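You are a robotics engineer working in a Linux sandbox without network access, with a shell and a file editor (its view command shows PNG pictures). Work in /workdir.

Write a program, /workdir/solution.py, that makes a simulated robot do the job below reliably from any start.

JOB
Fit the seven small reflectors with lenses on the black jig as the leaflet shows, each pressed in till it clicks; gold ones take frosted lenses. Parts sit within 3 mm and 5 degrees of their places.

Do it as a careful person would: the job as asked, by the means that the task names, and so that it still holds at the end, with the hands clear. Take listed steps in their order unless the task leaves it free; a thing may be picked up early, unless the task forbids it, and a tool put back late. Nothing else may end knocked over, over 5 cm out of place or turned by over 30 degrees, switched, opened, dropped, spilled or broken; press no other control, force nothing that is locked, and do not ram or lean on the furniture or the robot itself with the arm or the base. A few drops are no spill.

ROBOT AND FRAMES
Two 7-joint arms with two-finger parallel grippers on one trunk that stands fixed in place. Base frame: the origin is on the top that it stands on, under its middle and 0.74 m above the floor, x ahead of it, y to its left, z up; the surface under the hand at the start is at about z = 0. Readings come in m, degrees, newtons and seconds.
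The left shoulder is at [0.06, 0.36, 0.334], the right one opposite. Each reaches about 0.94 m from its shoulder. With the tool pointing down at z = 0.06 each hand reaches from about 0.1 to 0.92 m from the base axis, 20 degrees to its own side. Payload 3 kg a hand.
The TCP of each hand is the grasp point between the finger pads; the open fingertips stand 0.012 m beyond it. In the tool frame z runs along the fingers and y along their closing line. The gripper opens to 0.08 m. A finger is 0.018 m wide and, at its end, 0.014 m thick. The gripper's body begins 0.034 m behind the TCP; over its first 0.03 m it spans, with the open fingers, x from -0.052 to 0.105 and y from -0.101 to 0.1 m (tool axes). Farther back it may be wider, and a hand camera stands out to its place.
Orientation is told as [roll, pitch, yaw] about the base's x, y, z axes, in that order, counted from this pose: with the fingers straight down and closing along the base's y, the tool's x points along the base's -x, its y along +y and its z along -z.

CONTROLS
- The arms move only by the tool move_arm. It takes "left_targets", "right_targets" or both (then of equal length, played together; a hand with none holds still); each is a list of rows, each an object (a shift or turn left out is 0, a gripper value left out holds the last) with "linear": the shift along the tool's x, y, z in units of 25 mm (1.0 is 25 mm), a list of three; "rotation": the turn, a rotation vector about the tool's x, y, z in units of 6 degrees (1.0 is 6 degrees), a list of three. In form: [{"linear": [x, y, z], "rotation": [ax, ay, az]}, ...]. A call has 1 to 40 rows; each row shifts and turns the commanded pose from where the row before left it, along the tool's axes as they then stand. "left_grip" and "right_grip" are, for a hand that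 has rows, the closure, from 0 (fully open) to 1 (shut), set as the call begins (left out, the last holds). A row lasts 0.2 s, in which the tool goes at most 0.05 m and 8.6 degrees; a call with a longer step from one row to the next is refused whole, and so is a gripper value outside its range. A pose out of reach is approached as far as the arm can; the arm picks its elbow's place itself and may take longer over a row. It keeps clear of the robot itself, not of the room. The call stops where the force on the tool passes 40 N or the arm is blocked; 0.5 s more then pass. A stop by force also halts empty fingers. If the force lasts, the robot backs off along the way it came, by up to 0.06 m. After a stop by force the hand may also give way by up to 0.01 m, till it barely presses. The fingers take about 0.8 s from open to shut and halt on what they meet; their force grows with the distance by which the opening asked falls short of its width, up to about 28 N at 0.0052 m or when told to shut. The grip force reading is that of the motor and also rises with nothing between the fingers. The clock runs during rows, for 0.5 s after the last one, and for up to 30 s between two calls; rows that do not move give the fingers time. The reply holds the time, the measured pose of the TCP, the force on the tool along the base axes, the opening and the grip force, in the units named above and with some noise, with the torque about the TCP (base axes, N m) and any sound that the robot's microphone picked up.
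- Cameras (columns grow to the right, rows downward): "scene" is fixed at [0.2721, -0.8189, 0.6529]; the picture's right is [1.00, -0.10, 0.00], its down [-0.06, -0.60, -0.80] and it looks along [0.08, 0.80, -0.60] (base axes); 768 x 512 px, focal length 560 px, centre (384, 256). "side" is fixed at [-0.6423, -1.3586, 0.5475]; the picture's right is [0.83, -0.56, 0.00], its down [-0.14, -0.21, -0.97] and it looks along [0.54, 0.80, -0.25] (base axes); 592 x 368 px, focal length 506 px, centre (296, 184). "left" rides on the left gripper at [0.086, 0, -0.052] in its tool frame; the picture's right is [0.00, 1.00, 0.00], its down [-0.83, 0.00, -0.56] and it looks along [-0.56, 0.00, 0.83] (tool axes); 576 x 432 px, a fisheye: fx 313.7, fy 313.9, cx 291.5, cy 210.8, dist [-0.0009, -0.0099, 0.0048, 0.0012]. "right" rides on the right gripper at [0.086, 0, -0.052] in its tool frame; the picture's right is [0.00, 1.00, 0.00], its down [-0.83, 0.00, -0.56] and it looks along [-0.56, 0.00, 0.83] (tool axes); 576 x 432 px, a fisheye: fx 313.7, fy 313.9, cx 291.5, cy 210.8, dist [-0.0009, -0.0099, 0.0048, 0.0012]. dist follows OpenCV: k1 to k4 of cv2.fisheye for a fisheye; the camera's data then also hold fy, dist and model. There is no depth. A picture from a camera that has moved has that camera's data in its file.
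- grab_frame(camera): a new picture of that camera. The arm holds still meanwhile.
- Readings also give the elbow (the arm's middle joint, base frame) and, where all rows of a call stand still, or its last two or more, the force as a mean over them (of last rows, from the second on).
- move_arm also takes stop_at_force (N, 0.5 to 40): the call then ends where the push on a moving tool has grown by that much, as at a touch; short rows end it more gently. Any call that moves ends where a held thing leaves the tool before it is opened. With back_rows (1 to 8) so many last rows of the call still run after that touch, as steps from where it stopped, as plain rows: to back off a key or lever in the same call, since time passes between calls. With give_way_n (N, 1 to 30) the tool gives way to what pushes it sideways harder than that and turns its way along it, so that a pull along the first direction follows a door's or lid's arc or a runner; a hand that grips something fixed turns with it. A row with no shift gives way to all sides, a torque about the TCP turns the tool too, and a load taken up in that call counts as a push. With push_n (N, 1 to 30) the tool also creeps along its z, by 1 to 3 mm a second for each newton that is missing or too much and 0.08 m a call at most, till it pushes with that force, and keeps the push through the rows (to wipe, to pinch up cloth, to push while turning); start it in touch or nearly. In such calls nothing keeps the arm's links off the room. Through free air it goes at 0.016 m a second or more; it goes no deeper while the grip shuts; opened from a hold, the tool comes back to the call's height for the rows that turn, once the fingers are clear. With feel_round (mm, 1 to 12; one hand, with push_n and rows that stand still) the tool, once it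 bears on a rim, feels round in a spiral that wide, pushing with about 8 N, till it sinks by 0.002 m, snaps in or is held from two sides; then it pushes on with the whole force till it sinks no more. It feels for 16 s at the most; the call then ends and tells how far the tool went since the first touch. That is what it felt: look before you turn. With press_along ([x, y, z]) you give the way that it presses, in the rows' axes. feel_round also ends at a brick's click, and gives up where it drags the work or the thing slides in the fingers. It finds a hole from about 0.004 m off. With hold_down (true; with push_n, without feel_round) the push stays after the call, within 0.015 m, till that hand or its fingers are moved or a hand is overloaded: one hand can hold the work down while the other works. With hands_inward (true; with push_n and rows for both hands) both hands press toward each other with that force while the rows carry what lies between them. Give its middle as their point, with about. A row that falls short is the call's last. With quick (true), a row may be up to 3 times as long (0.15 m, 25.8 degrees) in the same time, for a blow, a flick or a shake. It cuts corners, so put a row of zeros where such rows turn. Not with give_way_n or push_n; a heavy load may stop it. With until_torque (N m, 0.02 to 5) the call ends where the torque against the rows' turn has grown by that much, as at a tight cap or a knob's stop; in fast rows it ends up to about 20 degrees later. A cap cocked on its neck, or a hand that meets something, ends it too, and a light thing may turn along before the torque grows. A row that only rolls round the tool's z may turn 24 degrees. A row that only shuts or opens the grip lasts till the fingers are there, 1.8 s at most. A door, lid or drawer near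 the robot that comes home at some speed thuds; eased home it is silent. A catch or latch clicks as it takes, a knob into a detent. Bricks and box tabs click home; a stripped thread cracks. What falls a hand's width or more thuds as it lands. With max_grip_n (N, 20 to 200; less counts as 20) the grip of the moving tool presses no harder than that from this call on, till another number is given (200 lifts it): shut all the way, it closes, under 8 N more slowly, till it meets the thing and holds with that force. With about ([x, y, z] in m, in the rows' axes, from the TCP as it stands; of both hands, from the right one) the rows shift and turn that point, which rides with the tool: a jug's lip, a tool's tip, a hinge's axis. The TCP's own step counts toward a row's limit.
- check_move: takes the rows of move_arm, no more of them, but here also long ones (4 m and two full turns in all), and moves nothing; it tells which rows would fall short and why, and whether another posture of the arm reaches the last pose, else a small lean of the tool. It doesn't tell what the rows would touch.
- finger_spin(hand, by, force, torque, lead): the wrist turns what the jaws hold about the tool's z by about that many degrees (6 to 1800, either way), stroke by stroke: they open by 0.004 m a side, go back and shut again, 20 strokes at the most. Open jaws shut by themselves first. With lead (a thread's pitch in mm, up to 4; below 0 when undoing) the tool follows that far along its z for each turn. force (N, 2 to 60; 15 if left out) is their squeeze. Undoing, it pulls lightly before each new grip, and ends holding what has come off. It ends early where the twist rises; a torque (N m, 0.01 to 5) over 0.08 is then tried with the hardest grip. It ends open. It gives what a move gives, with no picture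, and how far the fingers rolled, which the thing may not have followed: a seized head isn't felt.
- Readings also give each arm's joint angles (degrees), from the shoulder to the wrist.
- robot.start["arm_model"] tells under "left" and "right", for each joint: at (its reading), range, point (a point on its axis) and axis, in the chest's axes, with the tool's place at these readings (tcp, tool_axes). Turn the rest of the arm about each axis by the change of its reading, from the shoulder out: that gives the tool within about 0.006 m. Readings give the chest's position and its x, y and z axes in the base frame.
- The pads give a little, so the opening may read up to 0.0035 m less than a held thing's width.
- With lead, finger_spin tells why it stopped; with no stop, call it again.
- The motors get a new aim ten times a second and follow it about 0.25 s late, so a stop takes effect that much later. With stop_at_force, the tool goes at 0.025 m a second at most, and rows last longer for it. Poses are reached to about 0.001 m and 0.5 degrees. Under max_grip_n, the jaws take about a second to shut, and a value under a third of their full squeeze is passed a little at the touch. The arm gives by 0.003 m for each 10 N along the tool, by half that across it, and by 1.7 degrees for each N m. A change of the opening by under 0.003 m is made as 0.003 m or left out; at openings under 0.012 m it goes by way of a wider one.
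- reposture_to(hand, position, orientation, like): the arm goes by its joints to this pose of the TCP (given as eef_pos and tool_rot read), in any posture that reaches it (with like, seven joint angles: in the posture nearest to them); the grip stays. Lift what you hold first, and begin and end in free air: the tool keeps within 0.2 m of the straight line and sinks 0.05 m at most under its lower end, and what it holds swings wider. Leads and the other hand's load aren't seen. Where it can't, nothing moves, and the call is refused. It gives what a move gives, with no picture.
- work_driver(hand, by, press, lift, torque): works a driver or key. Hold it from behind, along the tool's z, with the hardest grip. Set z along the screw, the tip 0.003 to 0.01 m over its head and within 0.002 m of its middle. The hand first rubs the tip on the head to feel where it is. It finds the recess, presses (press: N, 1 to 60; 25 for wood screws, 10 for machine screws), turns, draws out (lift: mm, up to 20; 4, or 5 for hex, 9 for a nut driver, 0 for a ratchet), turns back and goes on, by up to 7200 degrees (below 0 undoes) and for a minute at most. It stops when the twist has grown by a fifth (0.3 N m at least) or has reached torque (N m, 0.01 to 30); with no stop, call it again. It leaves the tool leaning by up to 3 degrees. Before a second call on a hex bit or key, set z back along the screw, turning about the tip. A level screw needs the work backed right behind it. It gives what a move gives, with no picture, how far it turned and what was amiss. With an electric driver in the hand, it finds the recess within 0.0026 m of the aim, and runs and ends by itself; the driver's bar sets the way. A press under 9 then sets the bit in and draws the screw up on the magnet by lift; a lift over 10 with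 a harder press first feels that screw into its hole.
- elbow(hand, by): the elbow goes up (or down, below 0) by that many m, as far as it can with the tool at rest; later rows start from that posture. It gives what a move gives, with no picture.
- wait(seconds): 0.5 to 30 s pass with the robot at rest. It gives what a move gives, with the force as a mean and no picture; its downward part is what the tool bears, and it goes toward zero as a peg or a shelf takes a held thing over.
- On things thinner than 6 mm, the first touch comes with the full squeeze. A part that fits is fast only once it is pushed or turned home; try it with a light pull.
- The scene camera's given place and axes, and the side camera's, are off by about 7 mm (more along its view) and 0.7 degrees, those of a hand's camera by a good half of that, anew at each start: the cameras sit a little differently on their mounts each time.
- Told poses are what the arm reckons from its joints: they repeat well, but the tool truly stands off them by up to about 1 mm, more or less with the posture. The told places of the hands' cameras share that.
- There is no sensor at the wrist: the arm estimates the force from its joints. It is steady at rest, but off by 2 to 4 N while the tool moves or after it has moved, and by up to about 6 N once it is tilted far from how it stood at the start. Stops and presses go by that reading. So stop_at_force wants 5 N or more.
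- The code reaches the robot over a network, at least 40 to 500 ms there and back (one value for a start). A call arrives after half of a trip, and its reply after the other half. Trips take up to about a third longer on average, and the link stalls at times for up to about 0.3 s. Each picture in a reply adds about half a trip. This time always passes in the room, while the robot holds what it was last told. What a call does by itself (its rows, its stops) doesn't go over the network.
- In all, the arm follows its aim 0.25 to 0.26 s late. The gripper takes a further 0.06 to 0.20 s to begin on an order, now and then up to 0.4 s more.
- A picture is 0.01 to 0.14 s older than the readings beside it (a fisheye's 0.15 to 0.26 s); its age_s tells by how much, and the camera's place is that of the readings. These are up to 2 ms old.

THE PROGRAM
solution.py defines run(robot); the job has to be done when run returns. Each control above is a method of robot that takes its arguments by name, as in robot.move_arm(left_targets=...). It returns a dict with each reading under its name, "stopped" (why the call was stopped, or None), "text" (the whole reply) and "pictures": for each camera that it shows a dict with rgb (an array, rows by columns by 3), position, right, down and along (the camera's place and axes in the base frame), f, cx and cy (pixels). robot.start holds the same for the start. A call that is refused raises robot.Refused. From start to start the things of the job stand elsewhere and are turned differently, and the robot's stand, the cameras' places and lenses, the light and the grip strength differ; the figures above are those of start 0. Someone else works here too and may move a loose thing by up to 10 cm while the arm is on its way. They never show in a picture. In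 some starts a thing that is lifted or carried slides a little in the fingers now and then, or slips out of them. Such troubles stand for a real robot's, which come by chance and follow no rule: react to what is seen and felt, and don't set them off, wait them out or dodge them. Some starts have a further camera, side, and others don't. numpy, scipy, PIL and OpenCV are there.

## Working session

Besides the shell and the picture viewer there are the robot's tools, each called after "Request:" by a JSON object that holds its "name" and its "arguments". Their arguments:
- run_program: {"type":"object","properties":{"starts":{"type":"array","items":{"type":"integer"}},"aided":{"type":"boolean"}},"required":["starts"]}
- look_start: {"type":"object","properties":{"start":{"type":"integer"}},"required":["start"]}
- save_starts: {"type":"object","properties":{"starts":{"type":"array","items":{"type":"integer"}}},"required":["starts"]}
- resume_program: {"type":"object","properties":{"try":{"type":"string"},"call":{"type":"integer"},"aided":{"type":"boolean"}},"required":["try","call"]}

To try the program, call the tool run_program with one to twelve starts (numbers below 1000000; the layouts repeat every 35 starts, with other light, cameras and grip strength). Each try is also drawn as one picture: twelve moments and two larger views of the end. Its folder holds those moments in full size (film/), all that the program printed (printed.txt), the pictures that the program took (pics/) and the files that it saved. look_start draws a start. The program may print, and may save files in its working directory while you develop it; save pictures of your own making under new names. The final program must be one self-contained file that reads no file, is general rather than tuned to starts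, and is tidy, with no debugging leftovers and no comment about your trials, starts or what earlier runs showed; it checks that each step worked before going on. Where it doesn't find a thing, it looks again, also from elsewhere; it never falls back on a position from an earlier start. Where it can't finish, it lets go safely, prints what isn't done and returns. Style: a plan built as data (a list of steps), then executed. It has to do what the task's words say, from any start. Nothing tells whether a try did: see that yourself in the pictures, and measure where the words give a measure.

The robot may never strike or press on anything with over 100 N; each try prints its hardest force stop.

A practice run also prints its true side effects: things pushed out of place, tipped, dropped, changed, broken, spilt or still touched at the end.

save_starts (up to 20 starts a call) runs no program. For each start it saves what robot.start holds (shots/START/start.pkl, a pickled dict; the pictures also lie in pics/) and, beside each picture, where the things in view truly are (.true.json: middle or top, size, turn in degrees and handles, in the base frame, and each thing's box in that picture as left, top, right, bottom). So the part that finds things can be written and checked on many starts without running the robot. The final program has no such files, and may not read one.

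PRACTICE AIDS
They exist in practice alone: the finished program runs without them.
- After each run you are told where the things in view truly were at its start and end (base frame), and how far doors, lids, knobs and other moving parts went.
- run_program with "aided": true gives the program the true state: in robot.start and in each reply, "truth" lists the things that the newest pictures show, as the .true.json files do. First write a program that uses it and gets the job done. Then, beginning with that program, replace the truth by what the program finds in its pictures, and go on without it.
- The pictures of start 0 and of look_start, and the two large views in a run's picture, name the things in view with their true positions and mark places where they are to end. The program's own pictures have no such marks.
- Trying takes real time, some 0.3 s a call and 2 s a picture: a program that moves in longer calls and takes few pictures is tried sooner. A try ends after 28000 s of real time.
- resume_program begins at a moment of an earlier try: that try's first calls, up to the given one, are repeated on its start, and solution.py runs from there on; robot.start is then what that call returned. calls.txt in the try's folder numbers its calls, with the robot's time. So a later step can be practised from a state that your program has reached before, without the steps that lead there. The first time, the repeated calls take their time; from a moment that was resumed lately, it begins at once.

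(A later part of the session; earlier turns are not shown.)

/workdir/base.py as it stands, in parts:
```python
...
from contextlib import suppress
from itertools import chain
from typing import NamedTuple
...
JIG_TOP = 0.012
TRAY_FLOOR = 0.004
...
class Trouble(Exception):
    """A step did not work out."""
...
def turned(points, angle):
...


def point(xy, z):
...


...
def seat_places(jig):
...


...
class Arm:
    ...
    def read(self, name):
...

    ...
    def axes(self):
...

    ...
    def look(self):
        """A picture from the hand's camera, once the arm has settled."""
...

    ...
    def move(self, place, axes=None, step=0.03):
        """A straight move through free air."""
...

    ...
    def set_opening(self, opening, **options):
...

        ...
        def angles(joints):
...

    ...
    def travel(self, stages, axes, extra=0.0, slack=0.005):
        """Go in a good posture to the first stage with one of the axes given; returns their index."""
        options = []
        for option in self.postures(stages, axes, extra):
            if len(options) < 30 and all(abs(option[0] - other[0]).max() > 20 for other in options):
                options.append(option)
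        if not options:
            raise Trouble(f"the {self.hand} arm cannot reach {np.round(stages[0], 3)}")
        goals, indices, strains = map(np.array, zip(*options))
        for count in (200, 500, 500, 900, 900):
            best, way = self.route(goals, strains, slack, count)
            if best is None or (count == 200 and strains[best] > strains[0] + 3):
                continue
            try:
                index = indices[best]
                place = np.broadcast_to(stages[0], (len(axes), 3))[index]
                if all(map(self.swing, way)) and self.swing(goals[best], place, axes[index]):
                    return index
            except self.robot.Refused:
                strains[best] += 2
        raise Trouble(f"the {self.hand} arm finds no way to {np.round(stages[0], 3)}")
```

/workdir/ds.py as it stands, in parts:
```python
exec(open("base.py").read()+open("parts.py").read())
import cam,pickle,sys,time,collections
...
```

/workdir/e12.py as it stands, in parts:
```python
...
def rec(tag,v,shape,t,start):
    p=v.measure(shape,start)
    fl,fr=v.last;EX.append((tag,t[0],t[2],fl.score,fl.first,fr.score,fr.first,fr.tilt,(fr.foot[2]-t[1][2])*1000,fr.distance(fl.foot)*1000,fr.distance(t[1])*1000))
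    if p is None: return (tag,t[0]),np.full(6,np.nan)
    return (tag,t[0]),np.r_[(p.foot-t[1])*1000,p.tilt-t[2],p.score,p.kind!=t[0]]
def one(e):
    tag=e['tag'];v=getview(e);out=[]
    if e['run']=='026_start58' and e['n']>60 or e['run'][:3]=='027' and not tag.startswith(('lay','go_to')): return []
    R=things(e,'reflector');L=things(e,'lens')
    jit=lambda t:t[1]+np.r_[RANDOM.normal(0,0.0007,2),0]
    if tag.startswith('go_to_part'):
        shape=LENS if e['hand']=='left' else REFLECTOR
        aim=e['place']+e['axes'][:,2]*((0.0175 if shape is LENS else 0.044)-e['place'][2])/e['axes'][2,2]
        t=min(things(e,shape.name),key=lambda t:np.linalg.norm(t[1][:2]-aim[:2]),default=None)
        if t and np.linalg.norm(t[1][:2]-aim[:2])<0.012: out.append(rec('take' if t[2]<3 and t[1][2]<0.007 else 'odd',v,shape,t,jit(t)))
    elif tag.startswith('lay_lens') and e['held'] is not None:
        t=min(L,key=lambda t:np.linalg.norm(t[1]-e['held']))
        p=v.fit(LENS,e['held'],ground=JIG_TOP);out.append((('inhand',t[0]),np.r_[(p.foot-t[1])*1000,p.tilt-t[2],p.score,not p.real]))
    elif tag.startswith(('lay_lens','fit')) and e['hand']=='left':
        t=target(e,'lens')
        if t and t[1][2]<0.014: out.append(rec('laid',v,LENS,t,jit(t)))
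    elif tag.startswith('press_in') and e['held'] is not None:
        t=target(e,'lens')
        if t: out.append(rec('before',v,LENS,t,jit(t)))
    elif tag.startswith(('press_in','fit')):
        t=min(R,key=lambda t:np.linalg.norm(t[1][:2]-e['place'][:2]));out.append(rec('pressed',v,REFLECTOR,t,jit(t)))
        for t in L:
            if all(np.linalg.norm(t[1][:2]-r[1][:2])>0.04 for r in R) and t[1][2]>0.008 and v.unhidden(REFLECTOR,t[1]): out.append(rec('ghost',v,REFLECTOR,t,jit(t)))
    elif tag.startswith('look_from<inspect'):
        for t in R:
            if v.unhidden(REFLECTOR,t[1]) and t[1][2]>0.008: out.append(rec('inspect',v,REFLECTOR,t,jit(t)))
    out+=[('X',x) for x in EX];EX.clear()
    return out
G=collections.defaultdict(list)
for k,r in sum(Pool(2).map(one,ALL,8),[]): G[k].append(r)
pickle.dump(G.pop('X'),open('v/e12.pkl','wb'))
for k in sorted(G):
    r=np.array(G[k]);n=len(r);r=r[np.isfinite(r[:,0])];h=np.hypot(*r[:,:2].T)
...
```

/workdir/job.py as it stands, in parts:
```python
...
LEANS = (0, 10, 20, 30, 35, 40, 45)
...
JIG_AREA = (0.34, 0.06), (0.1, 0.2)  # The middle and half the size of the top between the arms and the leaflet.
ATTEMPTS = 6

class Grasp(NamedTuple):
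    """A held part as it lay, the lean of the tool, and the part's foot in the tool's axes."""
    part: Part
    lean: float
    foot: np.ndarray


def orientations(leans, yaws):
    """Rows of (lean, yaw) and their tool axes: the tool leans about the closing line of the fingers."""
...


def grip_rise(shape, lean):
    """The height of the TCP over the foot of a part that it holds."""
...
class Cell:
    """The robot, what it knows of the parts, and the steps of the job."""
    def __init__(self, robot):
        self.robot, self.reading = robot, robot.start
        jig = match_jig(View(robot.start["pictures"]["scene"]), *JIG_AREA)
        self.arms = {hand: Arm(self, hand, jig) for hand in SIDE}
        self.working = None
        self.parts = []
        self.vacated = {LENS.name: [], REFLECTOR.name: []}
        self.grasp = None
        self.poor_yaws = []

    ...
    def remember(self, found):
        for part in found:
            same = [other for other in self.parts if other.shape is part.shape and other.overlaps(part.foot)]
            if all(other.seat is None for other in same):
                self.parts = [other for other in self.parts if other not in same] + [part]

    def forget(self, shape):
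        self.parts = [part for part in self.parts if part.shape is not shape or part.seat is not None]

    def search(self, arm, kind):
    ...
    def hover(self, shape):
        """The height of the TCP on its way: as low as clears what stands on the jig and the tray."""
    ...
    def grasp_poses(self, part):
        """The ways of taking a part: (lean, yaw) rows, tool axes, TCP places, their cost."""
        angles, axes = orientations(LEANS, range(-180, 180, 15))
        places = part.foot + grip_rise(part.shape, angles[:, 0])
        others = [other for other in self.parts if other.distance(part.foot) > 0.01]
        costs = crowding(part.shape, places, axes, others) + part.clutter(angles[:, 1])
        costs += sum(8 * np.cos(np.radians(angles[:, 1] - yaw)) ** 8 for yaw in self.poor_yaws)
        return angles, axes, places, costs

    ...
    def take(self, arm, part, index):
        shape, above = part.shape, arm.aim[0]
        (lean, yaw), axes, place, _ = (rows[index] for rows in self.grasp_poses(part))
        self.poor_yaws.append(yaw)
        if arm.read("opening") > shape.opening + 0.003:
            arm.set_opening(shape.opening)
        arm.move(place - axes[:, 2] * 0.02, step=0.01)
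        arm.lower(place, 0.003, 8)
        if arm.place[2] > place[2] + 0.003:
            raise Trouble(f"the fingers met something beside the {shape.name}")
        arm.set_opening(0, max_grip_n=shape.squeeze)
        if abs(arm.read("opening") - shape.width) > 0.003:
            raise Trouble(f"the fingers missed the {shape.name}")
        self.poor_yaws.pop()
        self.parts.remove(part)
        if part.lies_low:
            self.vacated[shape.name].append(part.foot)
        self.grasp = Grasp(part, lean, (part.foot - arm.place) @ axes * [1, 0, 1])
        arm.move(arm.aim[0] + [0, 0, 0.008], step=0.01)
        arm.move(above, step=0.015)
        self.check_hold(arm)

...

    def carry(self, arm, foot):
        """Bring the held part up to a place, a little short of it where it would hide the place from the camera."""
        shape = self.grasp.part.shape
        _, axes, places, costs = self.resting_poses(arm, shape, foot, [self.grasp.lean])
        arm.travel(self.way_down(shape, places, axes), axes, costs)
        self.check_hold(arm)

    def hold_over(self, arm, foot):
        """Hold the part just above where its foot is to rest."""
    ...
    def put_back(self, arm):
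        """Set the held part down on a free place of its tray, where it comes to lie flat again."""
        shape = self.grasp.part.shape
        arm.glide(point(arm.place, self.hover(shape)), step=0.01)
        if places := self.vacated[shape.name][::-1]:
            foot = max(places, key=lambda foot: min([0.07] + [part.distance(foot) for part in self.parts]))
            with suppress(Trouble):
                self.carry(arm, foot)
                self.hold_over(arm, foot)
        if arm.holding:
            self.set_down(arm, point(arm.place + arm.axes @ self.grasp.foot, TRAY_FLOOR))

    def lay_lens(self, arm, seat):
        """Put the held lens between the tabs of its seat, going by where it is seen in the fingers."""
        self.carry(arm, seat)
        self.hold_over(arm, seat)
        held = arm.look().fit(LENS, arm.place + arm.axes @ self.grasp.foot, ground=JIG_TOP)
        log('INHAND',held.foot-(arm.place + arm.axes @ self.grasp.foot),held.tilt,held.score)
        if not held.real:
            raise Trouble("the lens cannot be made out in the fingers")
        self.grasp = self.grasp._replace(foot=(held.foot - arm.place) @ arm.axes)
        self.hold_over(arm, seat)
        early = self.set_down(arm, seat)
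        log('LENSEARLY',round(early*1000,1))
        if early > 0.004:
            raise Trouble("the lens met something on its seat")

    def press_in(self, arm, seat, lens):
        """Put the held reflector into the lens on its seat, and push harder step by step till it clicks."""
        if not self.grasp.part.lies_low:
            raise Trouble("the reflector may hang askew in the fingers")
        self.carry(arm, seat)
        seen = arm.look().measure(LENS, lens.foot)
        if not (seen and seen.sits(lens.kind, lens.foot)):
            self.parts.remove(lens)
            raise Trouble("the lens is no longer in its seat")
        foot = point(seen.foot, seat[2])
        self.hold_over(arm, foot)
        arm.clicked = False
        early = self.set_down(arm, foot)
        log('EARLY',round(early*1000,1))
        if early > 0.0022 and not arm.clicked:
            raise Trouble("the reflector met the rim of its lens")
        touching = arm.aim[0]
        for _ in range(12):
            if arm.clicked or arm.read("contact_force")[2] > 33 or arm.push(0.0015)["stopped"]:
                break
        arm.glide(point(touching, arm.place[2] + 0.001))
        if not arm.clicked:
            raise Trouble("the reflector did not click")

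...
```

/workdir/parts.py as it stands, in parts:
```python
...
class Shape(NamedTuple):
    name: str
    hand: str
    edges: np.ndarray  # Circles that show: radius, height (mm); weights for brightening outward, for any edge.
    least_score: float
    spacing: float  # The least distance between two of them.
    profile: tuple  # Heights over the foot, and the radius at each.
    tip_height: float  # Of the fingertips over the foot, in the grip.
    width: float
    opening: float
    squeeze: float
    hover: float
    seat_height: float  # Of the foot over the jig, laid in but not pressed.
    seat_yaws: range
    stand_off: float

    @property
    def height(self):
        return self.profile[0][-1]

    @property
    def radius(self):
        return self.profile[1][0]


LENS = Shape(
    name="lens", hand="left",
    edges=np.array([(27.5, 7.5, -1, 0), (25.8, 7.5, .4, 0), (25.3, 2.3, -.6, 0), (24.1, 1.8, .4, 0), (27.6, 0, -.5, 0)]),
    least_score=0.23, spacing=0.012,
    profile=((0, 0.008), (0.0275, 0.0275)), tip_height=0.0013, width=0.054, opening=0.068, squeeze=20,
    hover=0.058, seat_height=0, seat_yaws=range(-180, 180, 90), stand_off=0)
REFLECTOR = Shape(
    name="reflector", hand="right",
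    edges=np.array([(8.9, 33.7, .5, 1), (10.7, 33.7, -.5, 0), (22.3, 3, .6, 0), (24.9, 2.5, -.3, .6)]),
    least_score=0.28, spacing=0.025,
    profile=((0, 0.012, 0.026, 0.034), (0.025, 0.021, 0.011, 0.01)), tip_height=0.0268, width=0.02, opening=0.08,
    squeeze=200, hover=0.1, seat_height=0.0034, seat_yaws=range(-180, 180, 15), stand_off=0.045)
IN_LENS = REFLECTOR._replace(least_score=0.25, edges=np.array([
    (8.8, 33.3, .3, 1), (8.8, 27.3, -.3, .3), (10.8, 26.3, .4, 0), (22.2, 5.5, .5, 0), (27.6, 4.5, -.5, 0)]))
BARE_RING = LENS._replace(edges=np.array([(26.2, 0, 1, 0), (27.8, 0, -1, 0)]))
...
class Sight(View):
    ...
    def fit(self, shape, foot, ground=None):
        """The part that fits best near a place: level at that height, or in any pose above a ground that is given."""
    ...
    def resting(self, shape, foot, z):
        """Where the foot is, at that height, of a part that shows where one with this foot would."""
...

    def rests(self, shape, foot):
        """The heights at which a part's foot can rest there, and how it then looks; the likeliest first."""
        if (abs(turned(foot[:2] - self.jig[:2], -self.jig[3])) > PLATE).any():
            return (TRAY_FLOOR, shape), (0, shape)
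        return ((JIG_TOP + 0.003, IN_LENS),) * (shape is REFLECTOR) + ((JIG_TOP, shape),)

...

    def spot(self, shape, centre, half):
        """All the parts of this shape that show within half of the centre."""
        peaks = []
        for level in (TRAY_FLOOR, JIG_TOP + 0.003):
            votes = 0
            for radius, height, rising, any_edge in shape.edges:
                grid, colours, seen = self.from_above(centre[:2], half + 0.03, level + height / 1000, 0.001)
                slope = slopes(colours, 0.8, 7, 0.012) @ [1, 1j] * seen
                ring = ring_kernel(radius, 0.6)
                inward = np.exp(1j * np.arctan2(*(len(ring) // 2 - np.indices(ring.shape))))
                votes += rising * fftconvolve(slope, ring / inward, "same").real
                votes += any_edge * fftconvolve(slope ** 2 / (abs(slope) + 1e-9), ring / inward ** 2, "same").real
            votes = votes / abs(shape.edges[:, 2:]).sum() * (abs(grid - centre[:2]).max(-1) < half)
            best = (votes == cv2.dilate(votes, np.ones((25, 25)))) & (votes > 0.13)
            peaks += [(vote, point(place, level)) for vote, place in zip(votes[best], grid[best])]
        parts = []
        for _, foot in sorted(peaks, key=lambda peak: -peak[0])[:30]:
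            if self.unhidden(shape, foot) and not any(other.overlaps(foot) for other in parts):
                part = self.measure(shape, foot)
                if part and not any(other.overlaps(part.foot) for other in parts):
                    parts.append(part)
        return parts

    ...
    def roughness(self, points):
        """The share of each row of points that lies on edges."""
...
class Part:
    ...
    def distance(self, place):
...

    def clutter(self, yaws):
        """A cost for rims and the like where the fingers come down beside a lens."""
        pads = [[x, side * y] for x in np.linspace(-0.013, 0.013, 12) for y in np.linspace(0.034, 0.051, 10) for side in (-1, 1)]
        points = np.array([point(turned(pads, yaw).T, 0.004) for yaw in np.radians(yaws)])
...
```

```bash
cd /workdir && python - <<'EOF'
s=open('parts.py').read()
a=s.index("    def rests(");b=s.index("    def spot(")
s=s[:a]+'''    def on_jig(self, places):
        return (abs(turned(places[..., :2] - self.jig[:2], -self.jig[3])) < PLATE).all(-1)

    def rests(self, shape, foot):
        """The heights at which a part's foot can rest there, and how it then looks; the likeliest first."""
        if not self.on_jig(foot):
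            return (TRAY_FLOOR, shape), (0, shape)
        return ((JIG_TOP + 0.003, IN_LENS),) * (shape is REFLECTOR) + ((JIG_TOP, shape),)

    def measure(self, shape, foot):
        """The part that shows near this place, taken as lying flat unless it plainly does not; or None."""
        rests = self.rests(shape, foot)
        likeliest, ground = rests[0][0], rests[-1][0]
        part = max((self.fit(looks, self.resting(shape, foot, z)) for z, looks in rests),
                   key=lambda part: part.score + 0.03 * (part.foot[2] > likeliest - 0.001))
        seat = point(min(seat_places(self.jig), key=part.distance), JIG_TOP)
        if shape is REFLECTOR and part.real and part.distance(seat) < 0.003:
            return part
        free = self.fit(shape, self.resting(shape, part.foot, part.foot[2] + 0.005), ground)
        better = free.real and free.score > max(part.score, shape.least_score + 0.02) + 0.04
        if not (part.real or better):
            return None
        if better and (free.tilt > 6 or free.foot[2] > likeliest + 0.004 or free.distance(part.foot) > 0.004):
            part = free
        on_ring = shape is LENS and part.distance(seat) < 0.015
        return None if on_ring and part.score < min(0.34, self.fit(BARE_RING, seat).score - 0.1) else part

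'''+s[b:]
a=s.index("    def clutter(")
s=s[:a]+'''    def hindrance(self, yaws):
        """A cost for closing on the part up or down its slope, and for what the fingers come down on beside a lens."""
        costs = 30 * abs(np.array([turned([0, 1], yaw) for yaw in np.radians(yaws)]) @ self.up[:2])
        if self.shape is LENS:
            pads = np.mgrid[-0.012:0.012:12j, 0.034:0.051:10j].reshape(2, -1).T
            points = self.foot + [point(turned(np.r_[pads, -pads], yaw).T, 0.004) for yaw in np.radians(yaws)]
            costs += 5 * self.sight.roughness(points)
            costs += 20 * self.sight.on_jig(points).any(1) * (self.foot[2] < JIG_TOP - 0.003)
        return costs
'''
open('parts.py','w').write(s)
s=open('e12.py').read()
s=s.replace("    fl,fr=v.last;","    #").replace("pickle.dump(G.pop('X'),open('v/e12.pkl','wb'))\n","")
s=s.replace("p=v.fit(LENS,e['held'],ground=JIG_TOP);","p=v.fit(LENS,e['held'],ground=JIG_TOP)\n        if p.distance(t[1])>0.0017: print(e['run'],e['n'],p.foot-t[1],t[1]-e['held'],t[2],p.tilt,p.score)\n        ")
open('e12.py','w').write(s)
EOF
export OMP_NUM_THREADS=1; time python e12.py; time python e15.py
```

```text
023_start38 15 [-0.     0.002 -0.   ] [ 0. -0.  0.] 0 4.083600953896636 0.3024926545291111
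025_start49 15 [-0.     0.002 -0.001] [0.001 0.001 0.   ] 1 6.332662744609832 0.30365481253327997
026_start59 27 [-0.002  0.    -0.001] [ 0.001 -0.     0.   ] 0 1.038580842753623 0.5243343423152792
026_start51 16 [-0.     0.003 -0.001] [-0.    -0.001  0.   ] 0 6.726125658467701 0.2960217718420357
027_start62 25 [ 0.001 -0.001  0.   ] [-0.     0.002  0.   ] 13 12.745586252842582 0.38883377251953916
027_start63 21 [ 0.    -0.002 -0.001] [0.    0.001 0.   ] 0 0.23488700920282202 0.39157428720901755
027_start64 18 [-0.     0.002 -0.001] [0.    0.002 0.002] 0 4.659268769484813 0.311959726029429
('before', 'clear') 94 94 xy rms 0.56 max 1.3 >2: 0| z -0.0..-0.0 askew 0 | score [0.33 0.34 0.42 0.51] | wrong kind 0
('before', 'frosted') 72 72 xy rms 0.51 max 1.0 >2: 0| z -0.0..0.0 askew 0 | score [0.31 0.34 0.38 0.46] | wrong kind 0
('ghost', 'clear') 0 186
('ghost', 'frosted') 0 20
('inhand', 'clear') 120 120 xy rms 0.67 max 1.8 >2: 0| z -1.8..1.4 askew 0 | score [0.34 0.41 0.48 0.55] | wrong kind 0
('inhand', 'frosted') 92 92 xy rms 0.97 max 2.8 >2: 2| z -1.3..0.7 askew 4 | score [0.3  0.36 0.44 0.5 ] | wrong kind 0
('inspect', 'gold') 153 153 xy rms 0.55 max 1.3 >2: 0| z 1.0..1.0 askew 0 | score [0.3  0.34 0.38 0.43] | wrong kind 0
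('inspect', 'silver') 204 204 xy rms 0.58 max 1.2 >2: 0| z -2.0..1.0 askew 0 | score [0.38 0.41 0.47 0.53] | wrong kind 0
('laid', 'clear') 96 96 xy rms 0.62 max 1.6 >2: 0| z -0.0..-0.0 askew 0 | score [0.3  0.36 0.42 0.57] | wrong kind 0
('laid', 'frosted') 72 72 xy rms 0.55 max 1.2 >2: 0| z -0.0..-0.0 askew 0 | score [0.35 0.4  0.45 0.51] | wrong kind 0
('odd', 'clear') 39 42 xy rms 0.95 max 2.7 >2: 2| z -3.0..2.0 askew 4 | score [0.17 0.29 0.41 0.61] | wrong kind 0
('odd', 'frosted') 23 23 xy rms 0.94 max 2.4 >2: 1| z -3.0..0.7 askew 2 | score [0.24 0.36 0.46 0.5 ] | wrong kind 0
('odd', 'gold') 29 32 xy rms 2.21 max 8.0 >2: 7| z -7.0..0.5 askew 6 | score [0.29 0.32 0.47 0.52] | wrong kind 0
('odd', 'silver') 2 2 xy rms 2.46 max 3.5 >2: 1| z -0.0..0.3 askew 0 | score [0.52 0.52 0.52 0.52] | wrong kind 0
('pressed', 'gold') 69 69 xy rms 0.55 max 1.3 >2: 0| z 1.0..1.0 askew 0 | score [0.34 0.36 0.4  0.46] | wrong kind 0
('pressed', 'silver') 92 92 xy rms 0.68 max 1.4 >2: 0| z 1.0..1.0 askew 0 | score [0.28 0.33 0.39 0.49] | wrong kind 0
('take', 'clear') 108 108 xy rms 0.65 max 1.6 >2: 0| z 0.0..4.0 askew 1 | score [0.23 0.46 0.55 0.62] | wrong kind 0
('take', 'frosted') 86 86 xy rms 0.58 max 1.3 >2: 0| z -1.1..0.0 askew 1 | score [0.34 0.35 0.44 0.5 ] | wrong kind 0
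('take', 'gold') 74 74 xy rms 0.64 max 2.5 >2: 1| z 0.0..5.7 askew 1 | score [0.31 0.43 0.52 0.6 ] | wrong kind 0
('take', 'silver') 105 105 xy rms 0.62 max 1.7 >2: 0| z 0.0..0.0 askew 0 | score [0.33 0.38 0.56 0.65] | wrong kind 0
Still running in the background as job /tmp/bash_jobs.1000/6494095af0d0 (pid 5182).
real	1m33.493s
user	2m53.151s
sys	0m8.309s
```

```bash
cd /workdir; cat /tmp/bash_jobs.1000/6494095af0d0/rc; tail -n +27 /tmp/bash_jobs.1000/6494095af0d0/stdout | cut -c1-200; cat /tmp/bash_jobs.1000/6494095af0d0/stderr
```

```text
0
('take', 'silver') 105 105 xy rms 0.62 max 1.7 >2: 0| z 0.0..0.0 askew 0 | score [0.33 0.38 0.56 0.65] | wrong kind 0
('lens', 'false', np.False_) 1 [0.25 0.25 0.25 0.25] [0.08 0.08 0.08 0.08]
('lens', 'false', np.True_) 1 [0.36 0.36 0.36 0.36] [0.04 0.04 0.04 0.04]
('lens', 'hit', np.False_) 666 [0.18 0.29 0.39 0.61] [0.06 0.19 0.25 0.32]
('lens', 'hit', np.True_) 519 [0.23 0.27 0.34 0.58] [0.09 0.13 0.23 0.31]
('lens', 'miss', np.False_) 23 [0. 0. 0. 0.] [0. 0. 0. 0.]
('lens', 'miss', np.True_) 59 [0. 0. 0. 0.] [0. 0. 0. 0.]
('reflector', 'false', np.True_) 1 [0.34 0.34 0.34 0.34] [0.08 0.08 0.08 0.08]
('reflector', 'hit', np.False_) 993 [0.31 0.37 0.44 0.68] [0.17 0.19 0.25 0.37]
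('reflector', 'hit', np.True_) 205 [0.26 0.32 0.4  0.52] [0.05 0.07 0.26 0.37]
('reflector', 'miss', np.True_) 7 [0. 0. 0. 0.] [0. 0. 0. 0.]

real	1m33.493s
user	2m53.151s
sys	0m8.309s

real	10m47.703s
user	20m18.613s
sys	0m39.148s
```

```bash
cd /workdir && python - <<'EOF'
def sub(s,a,b):
    assert s.count(a)==1,(a,s.count(a));return s.replace(a,b)
s=open('parts.py').read()
s=sub(s,"    opening: float\n","    opening: float\n    closing: tuple  # Openings on the way to shut: shut at once on a cone, the fingers would wedge hard.\n")
s=sub(s,"width=0.054, opening=0.068, squeeze=20,\n    hover=0.058,","width=0.054, opening=0.068, closing=(),\n    squeeze=20, hover=0.058,")
s=sub(s,"    squeeze=200, hover=0.1, seat_height=0.0034, seat_yaws=range(-180, 180, 15), stand_off=0.045)","    closing=(0.044, 0.039, 0.034, 0.029, 0.024), squeeze=200, hover=0.1, seat_height=0.0034,\n    seat_yaws=range(-180, 180, 15), stand_off=0.045)")
open('parts.py','w').write(s)

s=open('base.py').read()
s=sub(s,"from itertools import chain","from itertools import chain, product")
s=sub(s,'''            raise Trouble(f"the {self.hand} arm cannot reach {np.round(stages[0], 3)}")''','''            raise Trouble(f"the {self.hand} arm cannot reach the place")''')
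s=sub(s,'''finds no way to {np.round(stages[0], 3)}")''','''finds no way to the place")''')
open('base.py','w').write(s)

s=open('job.py').read()
s=sub(s,"ATTEMPTS = 6","ATTEMPTS = 8")
s=sub(s,'''    """A held part as it lay, the lean of the tool, and the part's foot in the tool's axes."""
    part: Part
    lean: float
    foot: np.ndarray
''','''    """A held part as it lay, the lean of the tool, the part's foot in the tool's axes, and whether it hangs level."""
    part: Part
    lean: float
    foot: np.ndarray
    level: bool
''')
s=sub(s,"self.vacated = {","self.tray_places = {")
s=sub(s,'''                self.parts = [other for other in self.parts if other not in same] + [part]
''','''                self.parts = [other for other in self.parts if other not in same] + [part]
            places = self.tray_places[part.shape.name]
            if part.lies_low and part.foot[2] > TRAY_FLOOR / 2 and not any(map(part.overlaps, places)):
                places.append(part.foot)
''')
s=sub(s,'''        places = part.foot + grip_rise(part.shape, angles[:, 0])
''','''        places = part.foot + grip_rise(part.shape, angles[:, 0]) + part.shape.tip_height * (part.up - [0, 0, 1])
''')
s=sub(s,"part.clutter(","part.hindrance(")
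a=s.index("        if arm.place[2] > place[2] + 0.003:");b=s.index("        arm.move(arm.aim[0] + [0, 0, 0.008]")
s=s[:a]+'''        if arm.place[2] > place[2] + 0.005:
            raise Trouble(f"the fingers met something beside the {shape.name}")
        for opening in shape.closing:
            arm.set_opening(opening)
        arm.set_opening(0, max_grip_n=shape.squeeze)
        if abs(arm.read("opening") - shape.width) > 0.003:
            raise Trouble(f"the fingers missed the {shape.name}")
        self.poor_yaws.pop()
        self.parts.remove(part)
        level = part.lies_low and arm.place[2] < place[2] + 0.003
        self.grasp = Grasp(part, lean, (part.foot - arm.place) @ axes * [1, 0, 1], level)
'''+s[b:]
s=sub(s,'''    def carry(self, arm, foot):''','''    def carry(self, arm, foot, lean):''')
s=sub(s,"shape, foot, [self.grasp.lean])","shape, foot, [lean])")
s=s.replace("        self.carry(arm, seat)\n","        self.carry(arm, seat, self.grasp.lean)\n")
a=s.index("        if places := self.vacated");b=s.index("        if arm.holding:\n            self.set_down")
s=s[:a]+'''        leans = sorted(LEANS, key=lambda lean: abs(lean - self.grasp.lean))[:3]
        free = [foot for foot in self.tray_places[shape.name] if all(part.distance(foot) > 0.06 for part in self.parts)]
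        for lean, foot in product(leans, free):
            with suppress(Trouble):
                if arm.holding:
                    self.carry(arm, foot, lean)
                    self.hold_over(arm, foot)
                break
'''+s[b:]
s=sub(s,'''        held = arm.look().fit(LENS, arm.place + arm.axes @ self.grasp.foot, ground=JIG_TOP)
''','''        sight, foot = arm.look(), arm.place + arm.axes @ self.grasp.foot
        held = max(sight.fit(LENS, foot), sight.fit(LENS, foot, ground=JIG_TOP), key=lambda lens: lens.score)
''')
s=sub(s,"if not self.grasp.part.lies_low:","if not self.grasp.level:")
open('job.py','w').write(s)

s=open('e12.py').read()
s=sub(s,"p=v.fit(LENS,e['held'],ground=JIG_TOP)\n","p=max(v.fit(LENS,e['held']),v.fit(LENS,e['held'],ground=JIG_TOP),key=lambda p:p.score)\n")
open('e12.py','w').write(s)
EOF
cat > inj.py <<'EOF'

FR=np.random.default_rng()
DROPS={'lens':set(FR.choice(7,1,replace=False)),'reflector':set(FR.choice(7,1,replace=False))}
COUNT=Counter()
_carry=Cell.carry
def _drop(self,arm,foot,lean):
    name=self.grasp.part.shape.name
    if foot[2]>0.01:
        COUNT[name]+=1
        if COUNT[name]-1 in DROPS[name]:
            share=FR.uniform(0.1,1)
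            place=point(arm.place+share*(foot-arm.place),self.hover(self.grasp.part.shape))
            try:
                arm.travel([place],orientations([self.grasp.lean],range(-180,180,15))[1])
            except Trouble: pass
            arm.set_opening(0.08)
            arm.look()
            raise Trouble('injected drop at %s'%np.round(arm.place-point(arm.jig,0),3))
    return _carry(self,arm,foot,lean)
Cell.carry=_drop
EOF
OMP_NUM_THREADS=1 python e12.py | grep -E "inhand|^0"; cat base.py parts.py dbg.py job.py inj.py > solution.py; python -m pyflakes solution.py 2>/dev/null | head; python -c "import ast;ast.parse(open('solution.py').read())"; cat summ.py mv.py
```

```text
026_start59 27 [-0.002  0.    -0.001] [ 0.001 -0.     0.   ] 0 1.0058438371631768 0.5240241910876899
027_start63 15 [ 0.002 -0.    -0.   ] [-0.006  0.     0.002] 10 9.497138514715207 0.45997410396049765
('inhand', 'clear') 120 120 xy rms 0.67 max 1.8 >2: 0| z -1.8..1.5 askew 0 | score [0.34 0.41 0.48 0.55] | wrong kind 0
('inhand', 'frosted') 92 92 xy rms 0.90 max 2.1 >2: 2| z -1.3..0.7 askew 0 | score [0.35 0.37 0.44 0.5 ] | wrong kind 0
import sys,re,numpy as np
for run in sys.argv[1:]:
    L=open(run+'/log.txt').read().splitlines()
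    early=[float(l.split()[1]) for l in L if l.startswith('EARLY')]
    held=[re.findall(r'-?\d+\.\d*',l) for l in L if l.startswith('HELD')]
    held=np.array([[float(v) for v in h[:3]] for h in held]).reshape(-1,3)
    pr=[l for l in L if l.startswith('PRESSED')]
    print(run[5:],'early',early,'held max xy %.1f z %.1f'%(np.hypot(*held[:,:2].T).max(),abs(held[:,2]).max()) if len(held) else '',
      'again',sum(l.startswith('AGAIN') for l in L),'refused',sum(l.startswith('REFUSED') for l in L),'cal',[l.split()[-1] for l in L if l.startswith('CAL')],'unreal',sum(l.endswith('False') for l in pr),[l[8:] for l in L if l.startswith('TROUBLE')])
import data,pickle,sys,numpy as np
for run in sys.argv[1:]:
    L=data.readlog(run);seen=[]
    print(run)
    for k,e in enumerate(L):
        for t in e['truth'] or []:
            if 'small' not in t['name']: continue
            c=np.array(t['centre'])
            if np.linalg.norm(c[:2]-e['place'][:2])<0.03 and c[2]>0.025 and e['held'] is not None: continue
            if any(n==t['name'] and np.linalg.norm(c-p)<0.003 for n,p in seen): continue
            seen.append((t['name'],c))
            onseat=e['jig'] is not None and abs(c[:2]-e['jig'][:2]).max()<0.085 and t['tilt']==0
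            if k>10 and not onseat: print('  ',k,e['tag'],t['name'],c,t['tilt'])
```

Request:
{"name": "run_program", "arguments": {"starts": [65,66,67,68,69,35], "aided": true}}

```text
start 65: the program ran to its end; ended at 605 s after 467 calls; force stops 0; side effects: none; picture: runs/030_start65/film.png
truly, at the start (base frame, m): small clear lens middle [0.316, 0.436, 0.008], turned -98.0 degrees; small clear lens middle [0.347, 0.363, 0.008], turned -98.0 degrees; small frosted lens middle [0.397, 0.426, 0.008], turned -98.0 degrees; small frosted lens middle [0.429, 0.352, 0.008], turned -98.0 degrees; small frosted lens middle [0.38, 0.291, 0.008], turned -98.0 degrees; small clear lens middle [0.266, 0.376, 0.008], turned -98.0 degrees; small clear lens middle [0.298, 0.3, 0.008], turned -98.0 degrees; small silver reflector middle [0.338, -0.15, 0.021], turned -104.0 degrees; small silver reflector middle [0.203, -0.187, 0.021], turned -104.0 degrees; small gold reflector middle [0.259, -0.131, 0.021], turned -104.0 degrees; small gold reflector middle [0.283, -0.207, 0.021], turned -104.0 degrees; small gold reflector middle [0.224, -0.261, 0.021], turned -104.0 degrees; small silver reflector middle [0.362, -0.226, 0.021], turned -104.0 degrees; small silver reflector middle [0.305, -0.281, 0.021], turned -104.0 degrees; lens fitting leaflet middle [0.623, -0.023, 0.133], turned -92.0 degrees; dark green tray middle [0.348, 0.363, 0.006], turned -98.0 degrees
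truly, at the end (base frame, m): small clear lens middle [0.284, 0.12, 0.016], turned 168.0 degrees; small clear lens middle [0.285, 0.039, 0.016], turned -142.0 degrees; small frosted lens middle [0.355, 0.161, 0.016], turned -145.0 degrees; small frosted lens middle [0.355, 0.081, 0.016], turned 127.0 degrees; small frosted lens middle [0.354, 0.0, 0.016], turned -158.0 degrees; small clear lens middle [0.425, 0.119, 0.016], turned 157.0 degrees; small clear lens middle [0.425, 0.041, 0.016], turned -143.0 degrees; small silver reflector middle [0.284, 0.12, 0.031], turned -120.0 degrees; small silver reflector middle [0.285, 0.039, 0.031], turned -134.0 degrees; small gold reflector middle [0.355, 0.161, 0.031], turned -179.0 degrees; small gold reflector middle [0.355, 0.081, 0.031], turned -164.0 degrees; small gold reflector middle [0.354, 0.0, 0.031], turned -108.0 degrees; small silver reflector middle [0.425, 0.119, 0.031], turned -27.0 degrees; small silver reflector middle [0.425, 0.041, 0.031], turned -135.0 degrees
TROUBLE 106 ('fit', 'frosted', 0) injected drop at [0.01  0.136 0.058]
TROUBLE 308 ('fit', 'gold', 2) injected drop at [-0.047 -0.189  0.1  ]

start 66: the program ran to its end; ended at 778 s after 488 calls; force stops 0; side effects: none; picture: runs/030_start66/film.png
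truly, at the start (base frame, m): small clear lens middle [0.33, 0.354, 0.008], turned -89.0 degrees; small clear lens middle [0.37, 0.286, 0.008], turned -89.0 degrees; small frosted lens middle [0.411, 0.355, 0.008], turned -89.0 degrees; small frosted lens middle [0.453, 0.287, 0.008], turned -89.0 degrees; small frosted lens middle [0.413, 0.219, 0.008], turned -89.0 degrees; small clear lens middle [0.289, 0.286, 0.008], turned -89.0 degrees; small clear lens middle [0.331, 0.216, 0.008], turned -89.0 degrees; small silver reflector middle [0.36, -0.245, 0.021], turned -88.0 degrees; small silver reflector middle [0.241, -0.318, 0.021], turned -88.0 degrees; small gold reflector middle [0.278, -0.249, 0.021], turned -88.0 degrees; small gold reflector middle [0.322, -0.315, 0.021], turned -88.0 degrees; small gold reflector middle [0.281, -0.383, 0.021], turned -88.0 degrees; small silver reflector middle [0.404, -0.311, 0.021], turned -88.0 degrees; small silver reflector middle [0.365, -0.38, 0.021], turned -88.0 degrees; lens fitting leaflet middle [0.615, -0.132, 0.133], turned -87.0 degrees; maroon tray middle [0.322, -0.315, 0.006], turned -88.0 degrees
truly, at the end (base frame, m): small clear lens middle [0.285, 0.02, 0.016], turned 152.0 degrees; small clear lens middle [0.426, 0.02, 0.016], turned -59.0 degrees; small frosted lens middle [0.355, 0.061, 0.016], turned 151.0 degrees; small frosted lens middle [0.356, -0.02, 0.016], turned -179.0 degrees; small frosted lens middle [0.357, -0.1, 0.016], turned -123.0 degrees; small clear lens middle [0.285, -0.059, 0.016], turned -89.0 degrees; small clear lens middle [0.425, -0.061, 0.016], turned -12.0 degrees; small silver reflector middle [0.285, 0.02, 0.031], turned -88.0 degrees; small silver reflector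 middle [0.285, -0.059, 0.031], turned -118.0 degrees; small gold reflector middle [0.355, 0.061, 0.031], turned 3.0 degrees; small gold reflector middle [0.356, -0.02, 0.031], turned 1.0 degrees; small gold reflector middle [0.357, -0.1, 0.031], turned -88.0 degrees; small silver reflector middle [0.426, 0.02, 0.031], turned -103.0 degrees; small silver reflector middle [0.425, -0.061, 0.031], turned -118.0 degrees
TROUBLE 192 ('fit', 'clear', 5) injected drop at [-0.064  0.085  0.058]
TROUBLE 330 ('fit', 'silver', 5) injected drop at [-0.056 -0.004  0.1  ]
TROUBLE 356 ('fit', 'silver', 5) the reflector may hang askew in the fingers

start 67: the program ran to its end; ended at 848 s after 626 calls; force stops 0; side effects: none; picture: runs/030_start67/film.png
truly, at the start (base frame, m): small clear lens middle [0.256, 0.358, 0.008], turned -87.0 degrees; small clear lens middle [0.3, 0.292, 0.008], turned -87.0 degrees; small frosted lens middle [0.337, 0.363, 0.008], turned -87.0 degrees; small frosted lens middle [0.382, 0.296, 0.008], turned -87.0 degrees; small frosted lens middle [0.345, 0.227, 0.008], turned -87.0 degrees; small clear lens middle [0.218, 0.289, 0.008], turned -87.0 degrees; small clear lens middle [0.263, 0.221, 0.008], turned -87.0 degrees; small silver reflector middle [0.366, -0.251, 0.021], turned -104.0 degrees; small silver reflector middle [0.232, -0.29, 0.021], turned -104.0 degrees; small gold reflector middle [0.287, -0.233, 0.021], turned -104.0 degrees; small gold reflector middle [0.311, -0.309, 0.021], turned -104.0 degrees; small gold reflector middle [0.254, -0.364, 0.021], turned -104.0 degrees; small silver reflector middle [0.391, -0.327, 0.021], turned -104.0 degrees; small silver reflector middle [0.335, -0.383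, 0.021], turned -104.0 degrees; lens fitting leaflet middle [0.608, -0.028, 0.133], turned -89.0 degrees; dark green tray middle [0.301, 0.292, 0.006], turned -87.0 degrees
truly, at the end (base frame, m): small clear lens middle [0.285, 0.021, 0.016], turned 139.0 degrees; small clear lens middle [0.285, -0.059, 0.016], turned 124.0 degrees; small frosted lens middle [0.355, 0.061, 0.016], turned -162.0 degrees; small frosted lens middle [0.356, -0.02, 0.016], turned -177.0 degrees; small frosted lens middle [0.354, -0.1, 0.016], turned -146.0 degrees; small clear lens middle [0.425, 0.019, 0.016], turned -12.0 degrees; small clear lens middle [0.425, -0.06, 0.016], turned -27.0 degrees; small silver reflector middle [0.285, 0.021, 0.031], turned -73.0 degrees; small silver reflector middle [0.285, -0.059, 0.031], turned -148.0 degrees; small gold reflector middle [0.355, 0.061, 0.031], turned -163.0 degrees; small gold reflector middle [0.356, -0.02, 0.031], turned -89.0 degrees; small gold reflector middle [0.354, -0.1, 0.031], turned -88.0 degrees; small silver reflector middle [0.425, 0.019, 0.031], turned -119.0 degrees; small silver reflector middle [0.404, -0.171, 0.016], turned 29.0 degrees
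TROUBLE 103 ('fit', 'frosted', 0) injected drop at [-0.002  0.283  0.058]
TROUBLE 424 ('fit', 'silver', 4) injected drop at [ 0.055 -0.116  0.1  ]
TROUBLE 452 ('fit', 'silver', 4) no silver reflector is to be found
TROUBLE 480 ('fit', 'silver', 4) no silver reflector is to be found
TROUBLE 508 ('fit', 'silver', 4) no silver reflector is to be found
TROUBLE 536 ('fit', 'silver', 4) no silver reflector is to be found
TROUBLE 564 ('fit', 'silver', 4) no silver reflector is to be found
TROUBLE 592 ('fit', 'silver', 4) no silver reflector is to be found
TROUBLE 620 ('fit', 'silver', 4) no silver reflector is to be found
Not done: fit silver 4, as no silver reflector is to be found.

start 68: the program ran to its end; ended at 884 s after 548 calls; force stops 2, the hardest at 40 N; side effects: none; picture: runs/030_start68/film.png
truly, at the start (base frame, m): small clear lens middle [0.229, 0.536, 0.008], turned -71.0 degrees; small clear lens middle [0.289, 0.485, 0.008], turned -71.0 degrees; small frosted lens middle [0.306, 0.563, 0.008], turned -71.0 degrees; small frosted lens middle [0.367, 0.512, 0.008], turned -71.0 degrees; small frosted lens middle [0.351, 0.435, 0.008], turned -71.0 degrees; small clear lens middle [0.212, 0.459, 0.008], turned -71.0 degrees; small clear lens middle [0.274, 0.406, 0.008], turned -71.0 degrees; small silver reflector middle [0.334, -0.044, 0.021], turned -110.0 degrees; small silver reflector middle [0.196, -0.066, 0.021], turned -110.0 degrees; small gold reflector middle [0.257, -0.016, 0.021], turned -110.0 degrees; small gold reflector middle [0.272, -0.095, 0.021], turned -110.0 degrees; small gold reflector middle [0.209, -0.142, 0.021], turned -110.0 degrees; small silver reflector middle [0.35, -0.122, 0.021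], turned -110.0 degrees; small silver reflector middle [0.287, -0.17, 0.021], turned -110.0 degrees; lens fitting leaflet middle [0.624, 0.18, 0.133], turned -88.0 degrees; dark green tray middle [0.29, 0.485, 0.006], turned -71.0 degrees
truly, at the end (base frame, m): small clear lens middle [0.284, 0.22, 0.016], turned 109.0 degrees; small clear lens middle [0.425, 0.219, 0.016], turned -56.0 degrees; small frosted lens middle [0.355, 0.259, 0.016], turned 151.0 degrees; small frosted lens middle [0.355, 0.181, 0.016], turned -175.0 degrees; small frosted lens middle [0.355, 0.101, 0.016], turned -176.0 degrees; small clear lens middle [0.285, 0.14, 0.016], turned -129.0 degrees; small clear lens middle [0.425, 0.14, 0.016], turned -86.0 degrees; small silver reflector middle [0.284, 0.22, 0.031], turned -140.0 degrees; small silver reflector middle [0.285, 0.14, 0.031], turned 175.0 degrees; small gold reflector middle [0.355, 0.259, 0.031], turned -126.0 degrees; small gold reflector middle [0.355, 0.101, 0.031], turned -138.0 degrees; small gold reflector middle [0.355, 0.181, 0.031], turned -21.0 degrees; small silver reflector middle [0.425, 0.219, 0.031], turned -156.0 degrees; small silver reflector middle [0.425, 0.14, 0.031], turned -141.0 degrees
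TROUBLE 61 ('fit', 'frosted', 2) injected drop at [-0.002  0.14   0.058]
TROUBLE 82 ('fit', 'frosted', 2) the lens met something on its seat
TROUBLE 314 ('fit', 'gold', 1) injected drop at [-0.03  -0.107  0.1  ]
TROUBLE 380 ('fit', 'gold', 2) the reflector may hang askew in the fingers

start 69: the program ran to its end; ended at 778 s after 561 calls; force stops 0; side effects: none; picture: runs/030_start69/film.png
truly, at the start (base frame, m): small clear lens middle [0.232, 0.521, 0.008], turned -78.0 degrees; small clear lens middle [0.286, 0.463, 0.008], turned -78.0 degrees; small frosted lens middle [0.312, 0.539, 0.008], turned -78.0 degrees; small frosted lens middle [0.366, 0.48, 0.008], turned -78.0 degrees; small frosted lens middle [0.341, 0.405, 0.008], turned -78.0 degrees; small clear lens middle [0.206, 0.447, 0.008], turned -78.0 degrees; small clear lens middle [0.261, 0.387, 0.008], turned -78.0 degrees; small silver reflector middle [0.279, -0.05, 0.021], turned -97.0 degrees; small silver reflector middle [0.15, -0.104, 0.021], turned -97.0 degrees; small gold reflector middle [0.198, -0.041, 0.021], turned -97.0 degrees; small gold reflector middle [0.232, -0.114, 0.021], turned -97.0 degrees; small gold reflector middle [0.181, -0.175, 0.021], turned -97.0 degrees; small silver reflector middle [0.313, -0.122, 0.021], turned -97.0 degrees; small silver reflector middle [0.263, -0.184, 0.021], turned -97.0 degrees; lens fitting leaflet middle [0.613, 0.218, 0.133], turned -93.0 degrees; maroon tray middle [0.231, -0.114, 0.006], turned -97.0 degrees
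truly, at the end (base frame, m): small clear lens middle [0.284, 0.22, 0.016], turned 177.0 degrees; small clear lens middle [0.425, 0.221, 0.016], turned -63.0 degrees; small frosted lens middle [0.356, 0.26, 0.016], turned -122.0 degrees; small frosted lens middle [0.354, 0.18, 0.016], turned 176.0 degrees; small frosted lens middle [0.355, 0.1, 0.016], turned -153.0 degrees; small clear lens middle [0.285, 0.139, 0.016], turned -153.0 degrees; small clear lens middle [0.425, 0.14, 0.016], turned -78.0 degrees; small silver reflector middle [0.284, 0.22, 0.031], turned -127.0 degrees; small silver reflector middle [0.285, 0.139, 0.031], turned -140.0 degrees; small gold reflector middle [0.356, 0.26, 0.031], turned 165.0 degrees; small gold reflector middle [0.354, 0.18, 0.031], turned -171.0 degrees; small gold reflector middle [0.355, 0.1, 0.031], turned 7.0 degrees; small silver reflector middle [0.425, 0.221, 0.031], turned -16.0 degrees; small silver reflector middle [0.425, 0.14, 0.031], turned -142.0 degrees
TROUBLE 202 ('fit', 'clear', 5) injected drop at [-0.077  0.092  0.058]
TROUBLE 325 ('fit', 'gold', 2) injected drop at [-0.059 -0.179  0.1  ]
TROUBLE 348 ('fit', 'gold', 2) the reflector may hang askew in the fingers
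TROUBLE 446 ('fit', 'silver', 3) the reflector met the rim of its lens

start 35: the program ran to its end; ended at 772 s after 571 calls; force stops 0; side effects: none; picture: runs/030_start35/film.png
truly, at the start (base frame, m): small clear lens middle [0.241, 0.35, 0.008], turned -86.0 degrees; small clear lens middle [0.285, 0.284, 0.008], turned -86.0 degrees; small frosted lens middle [0.323, 0.355, 0.008], turned -86.0 degrees; small frosted lens middle [0.368, 0.289, 0.008], turned -86.0 degrees; small frosted lens middle [0.331, 0.219, 0.008], turned -86.0 degrees; small clear lens middle [0.204, 0.28, 0.008], turned -86.0 degrees; small clear lens middle [0.249, 0.212, 0.008], turned -86.0 degrees; small silver reflector middle [0.389, -0.269, 0.021], turned -99.0 degrees; small silver reflector middle [0.258, -0.318, 0.021], turned -99.0 degrees; small gold reflector middle [0.309, -0.257, 0.021], turned -99.0 degrees; small gold reflector middle [0.339, -0.331, 0.021], turned -99.0 degrees; small gold reflector middle [0.286, -0.389, 0.021], turned -99.0 degrees; small silver reflector middle [0.42, -0.342, 0.021], turned -99.0 degrees; small silver reflector middle [0.368, -0.402, 0.021], turned -99.0 degrees; lens fitting leaflet middle [0.612, -0.092, 0.133], turned -88.0 degrees; dark green tray middle [0.286, 0.284, 0.006], turned -86.0 degrees
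truly, at the end (base frame, m): small clear lens middle [0.285, 0.02, 0.016], turned 139.0 degrees; small clear lens middle [0.285, -0.06, 0.016], turned -71.0 degrees; small frosted lens middle [0.356, 0.06, 0.016], turned 144.0 degrees; small frosted lens middle [0.355, -0.02, 0.016], turned 117.0 degrees; small frosted lens middle [0.355, -0.1, 0.016], turned -118.0 degrees; small clear lens middle [0.424, 0.019, 0.016], turned -127.0 degrees; small clear lens middle [0.425, -0.06, 0.016], turned -27.0 degrees; small silver reflector middle [0.285, 0.02, 0.031], turned -90.0 degrees; small silver reflector middle [0.285, -0.06, 0.031], turned -114.0 degrees; small gold reflector middle [0.356, 0.06, 0.031], turned 80.0 degrees; small gold reflector middle [0.355, -0.02, 0.031], turned -113.0 degrees; small gold reflector middle [0.355, -0.1, 0.031], turned -99.0 degrees; small silver reflector middle [0.424, 0.019, 0.031], turned -47.0 degrees; small silver reflector middle [0.425, -0.06, 0.031], turned -55.0 degrees
TROUBLE 81 ('fit', 'frosted', 1) injected drop at [0.002 0.056 0.058]
TROUBLE 98 ('fit', 'frosted', 1) stopped (left hand): the held thing left the tool; the commanded pose is now the measured one
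TROUBLE 130 ('fit', 'frosted', 1) the lens met something on its seat
TROUBLE 242 ('fit', 'clear', 3) stopped (left hand): the held thing left the tool; the commanded pose is now the measured one
TROUBLE 316 ('fit', 'gold', 0) injected drop at [-0.014 -0.085  0.1  ]
TROUBLE 339 ('fit', 'gold', 0) the reflector may hang askew in the fingers
```

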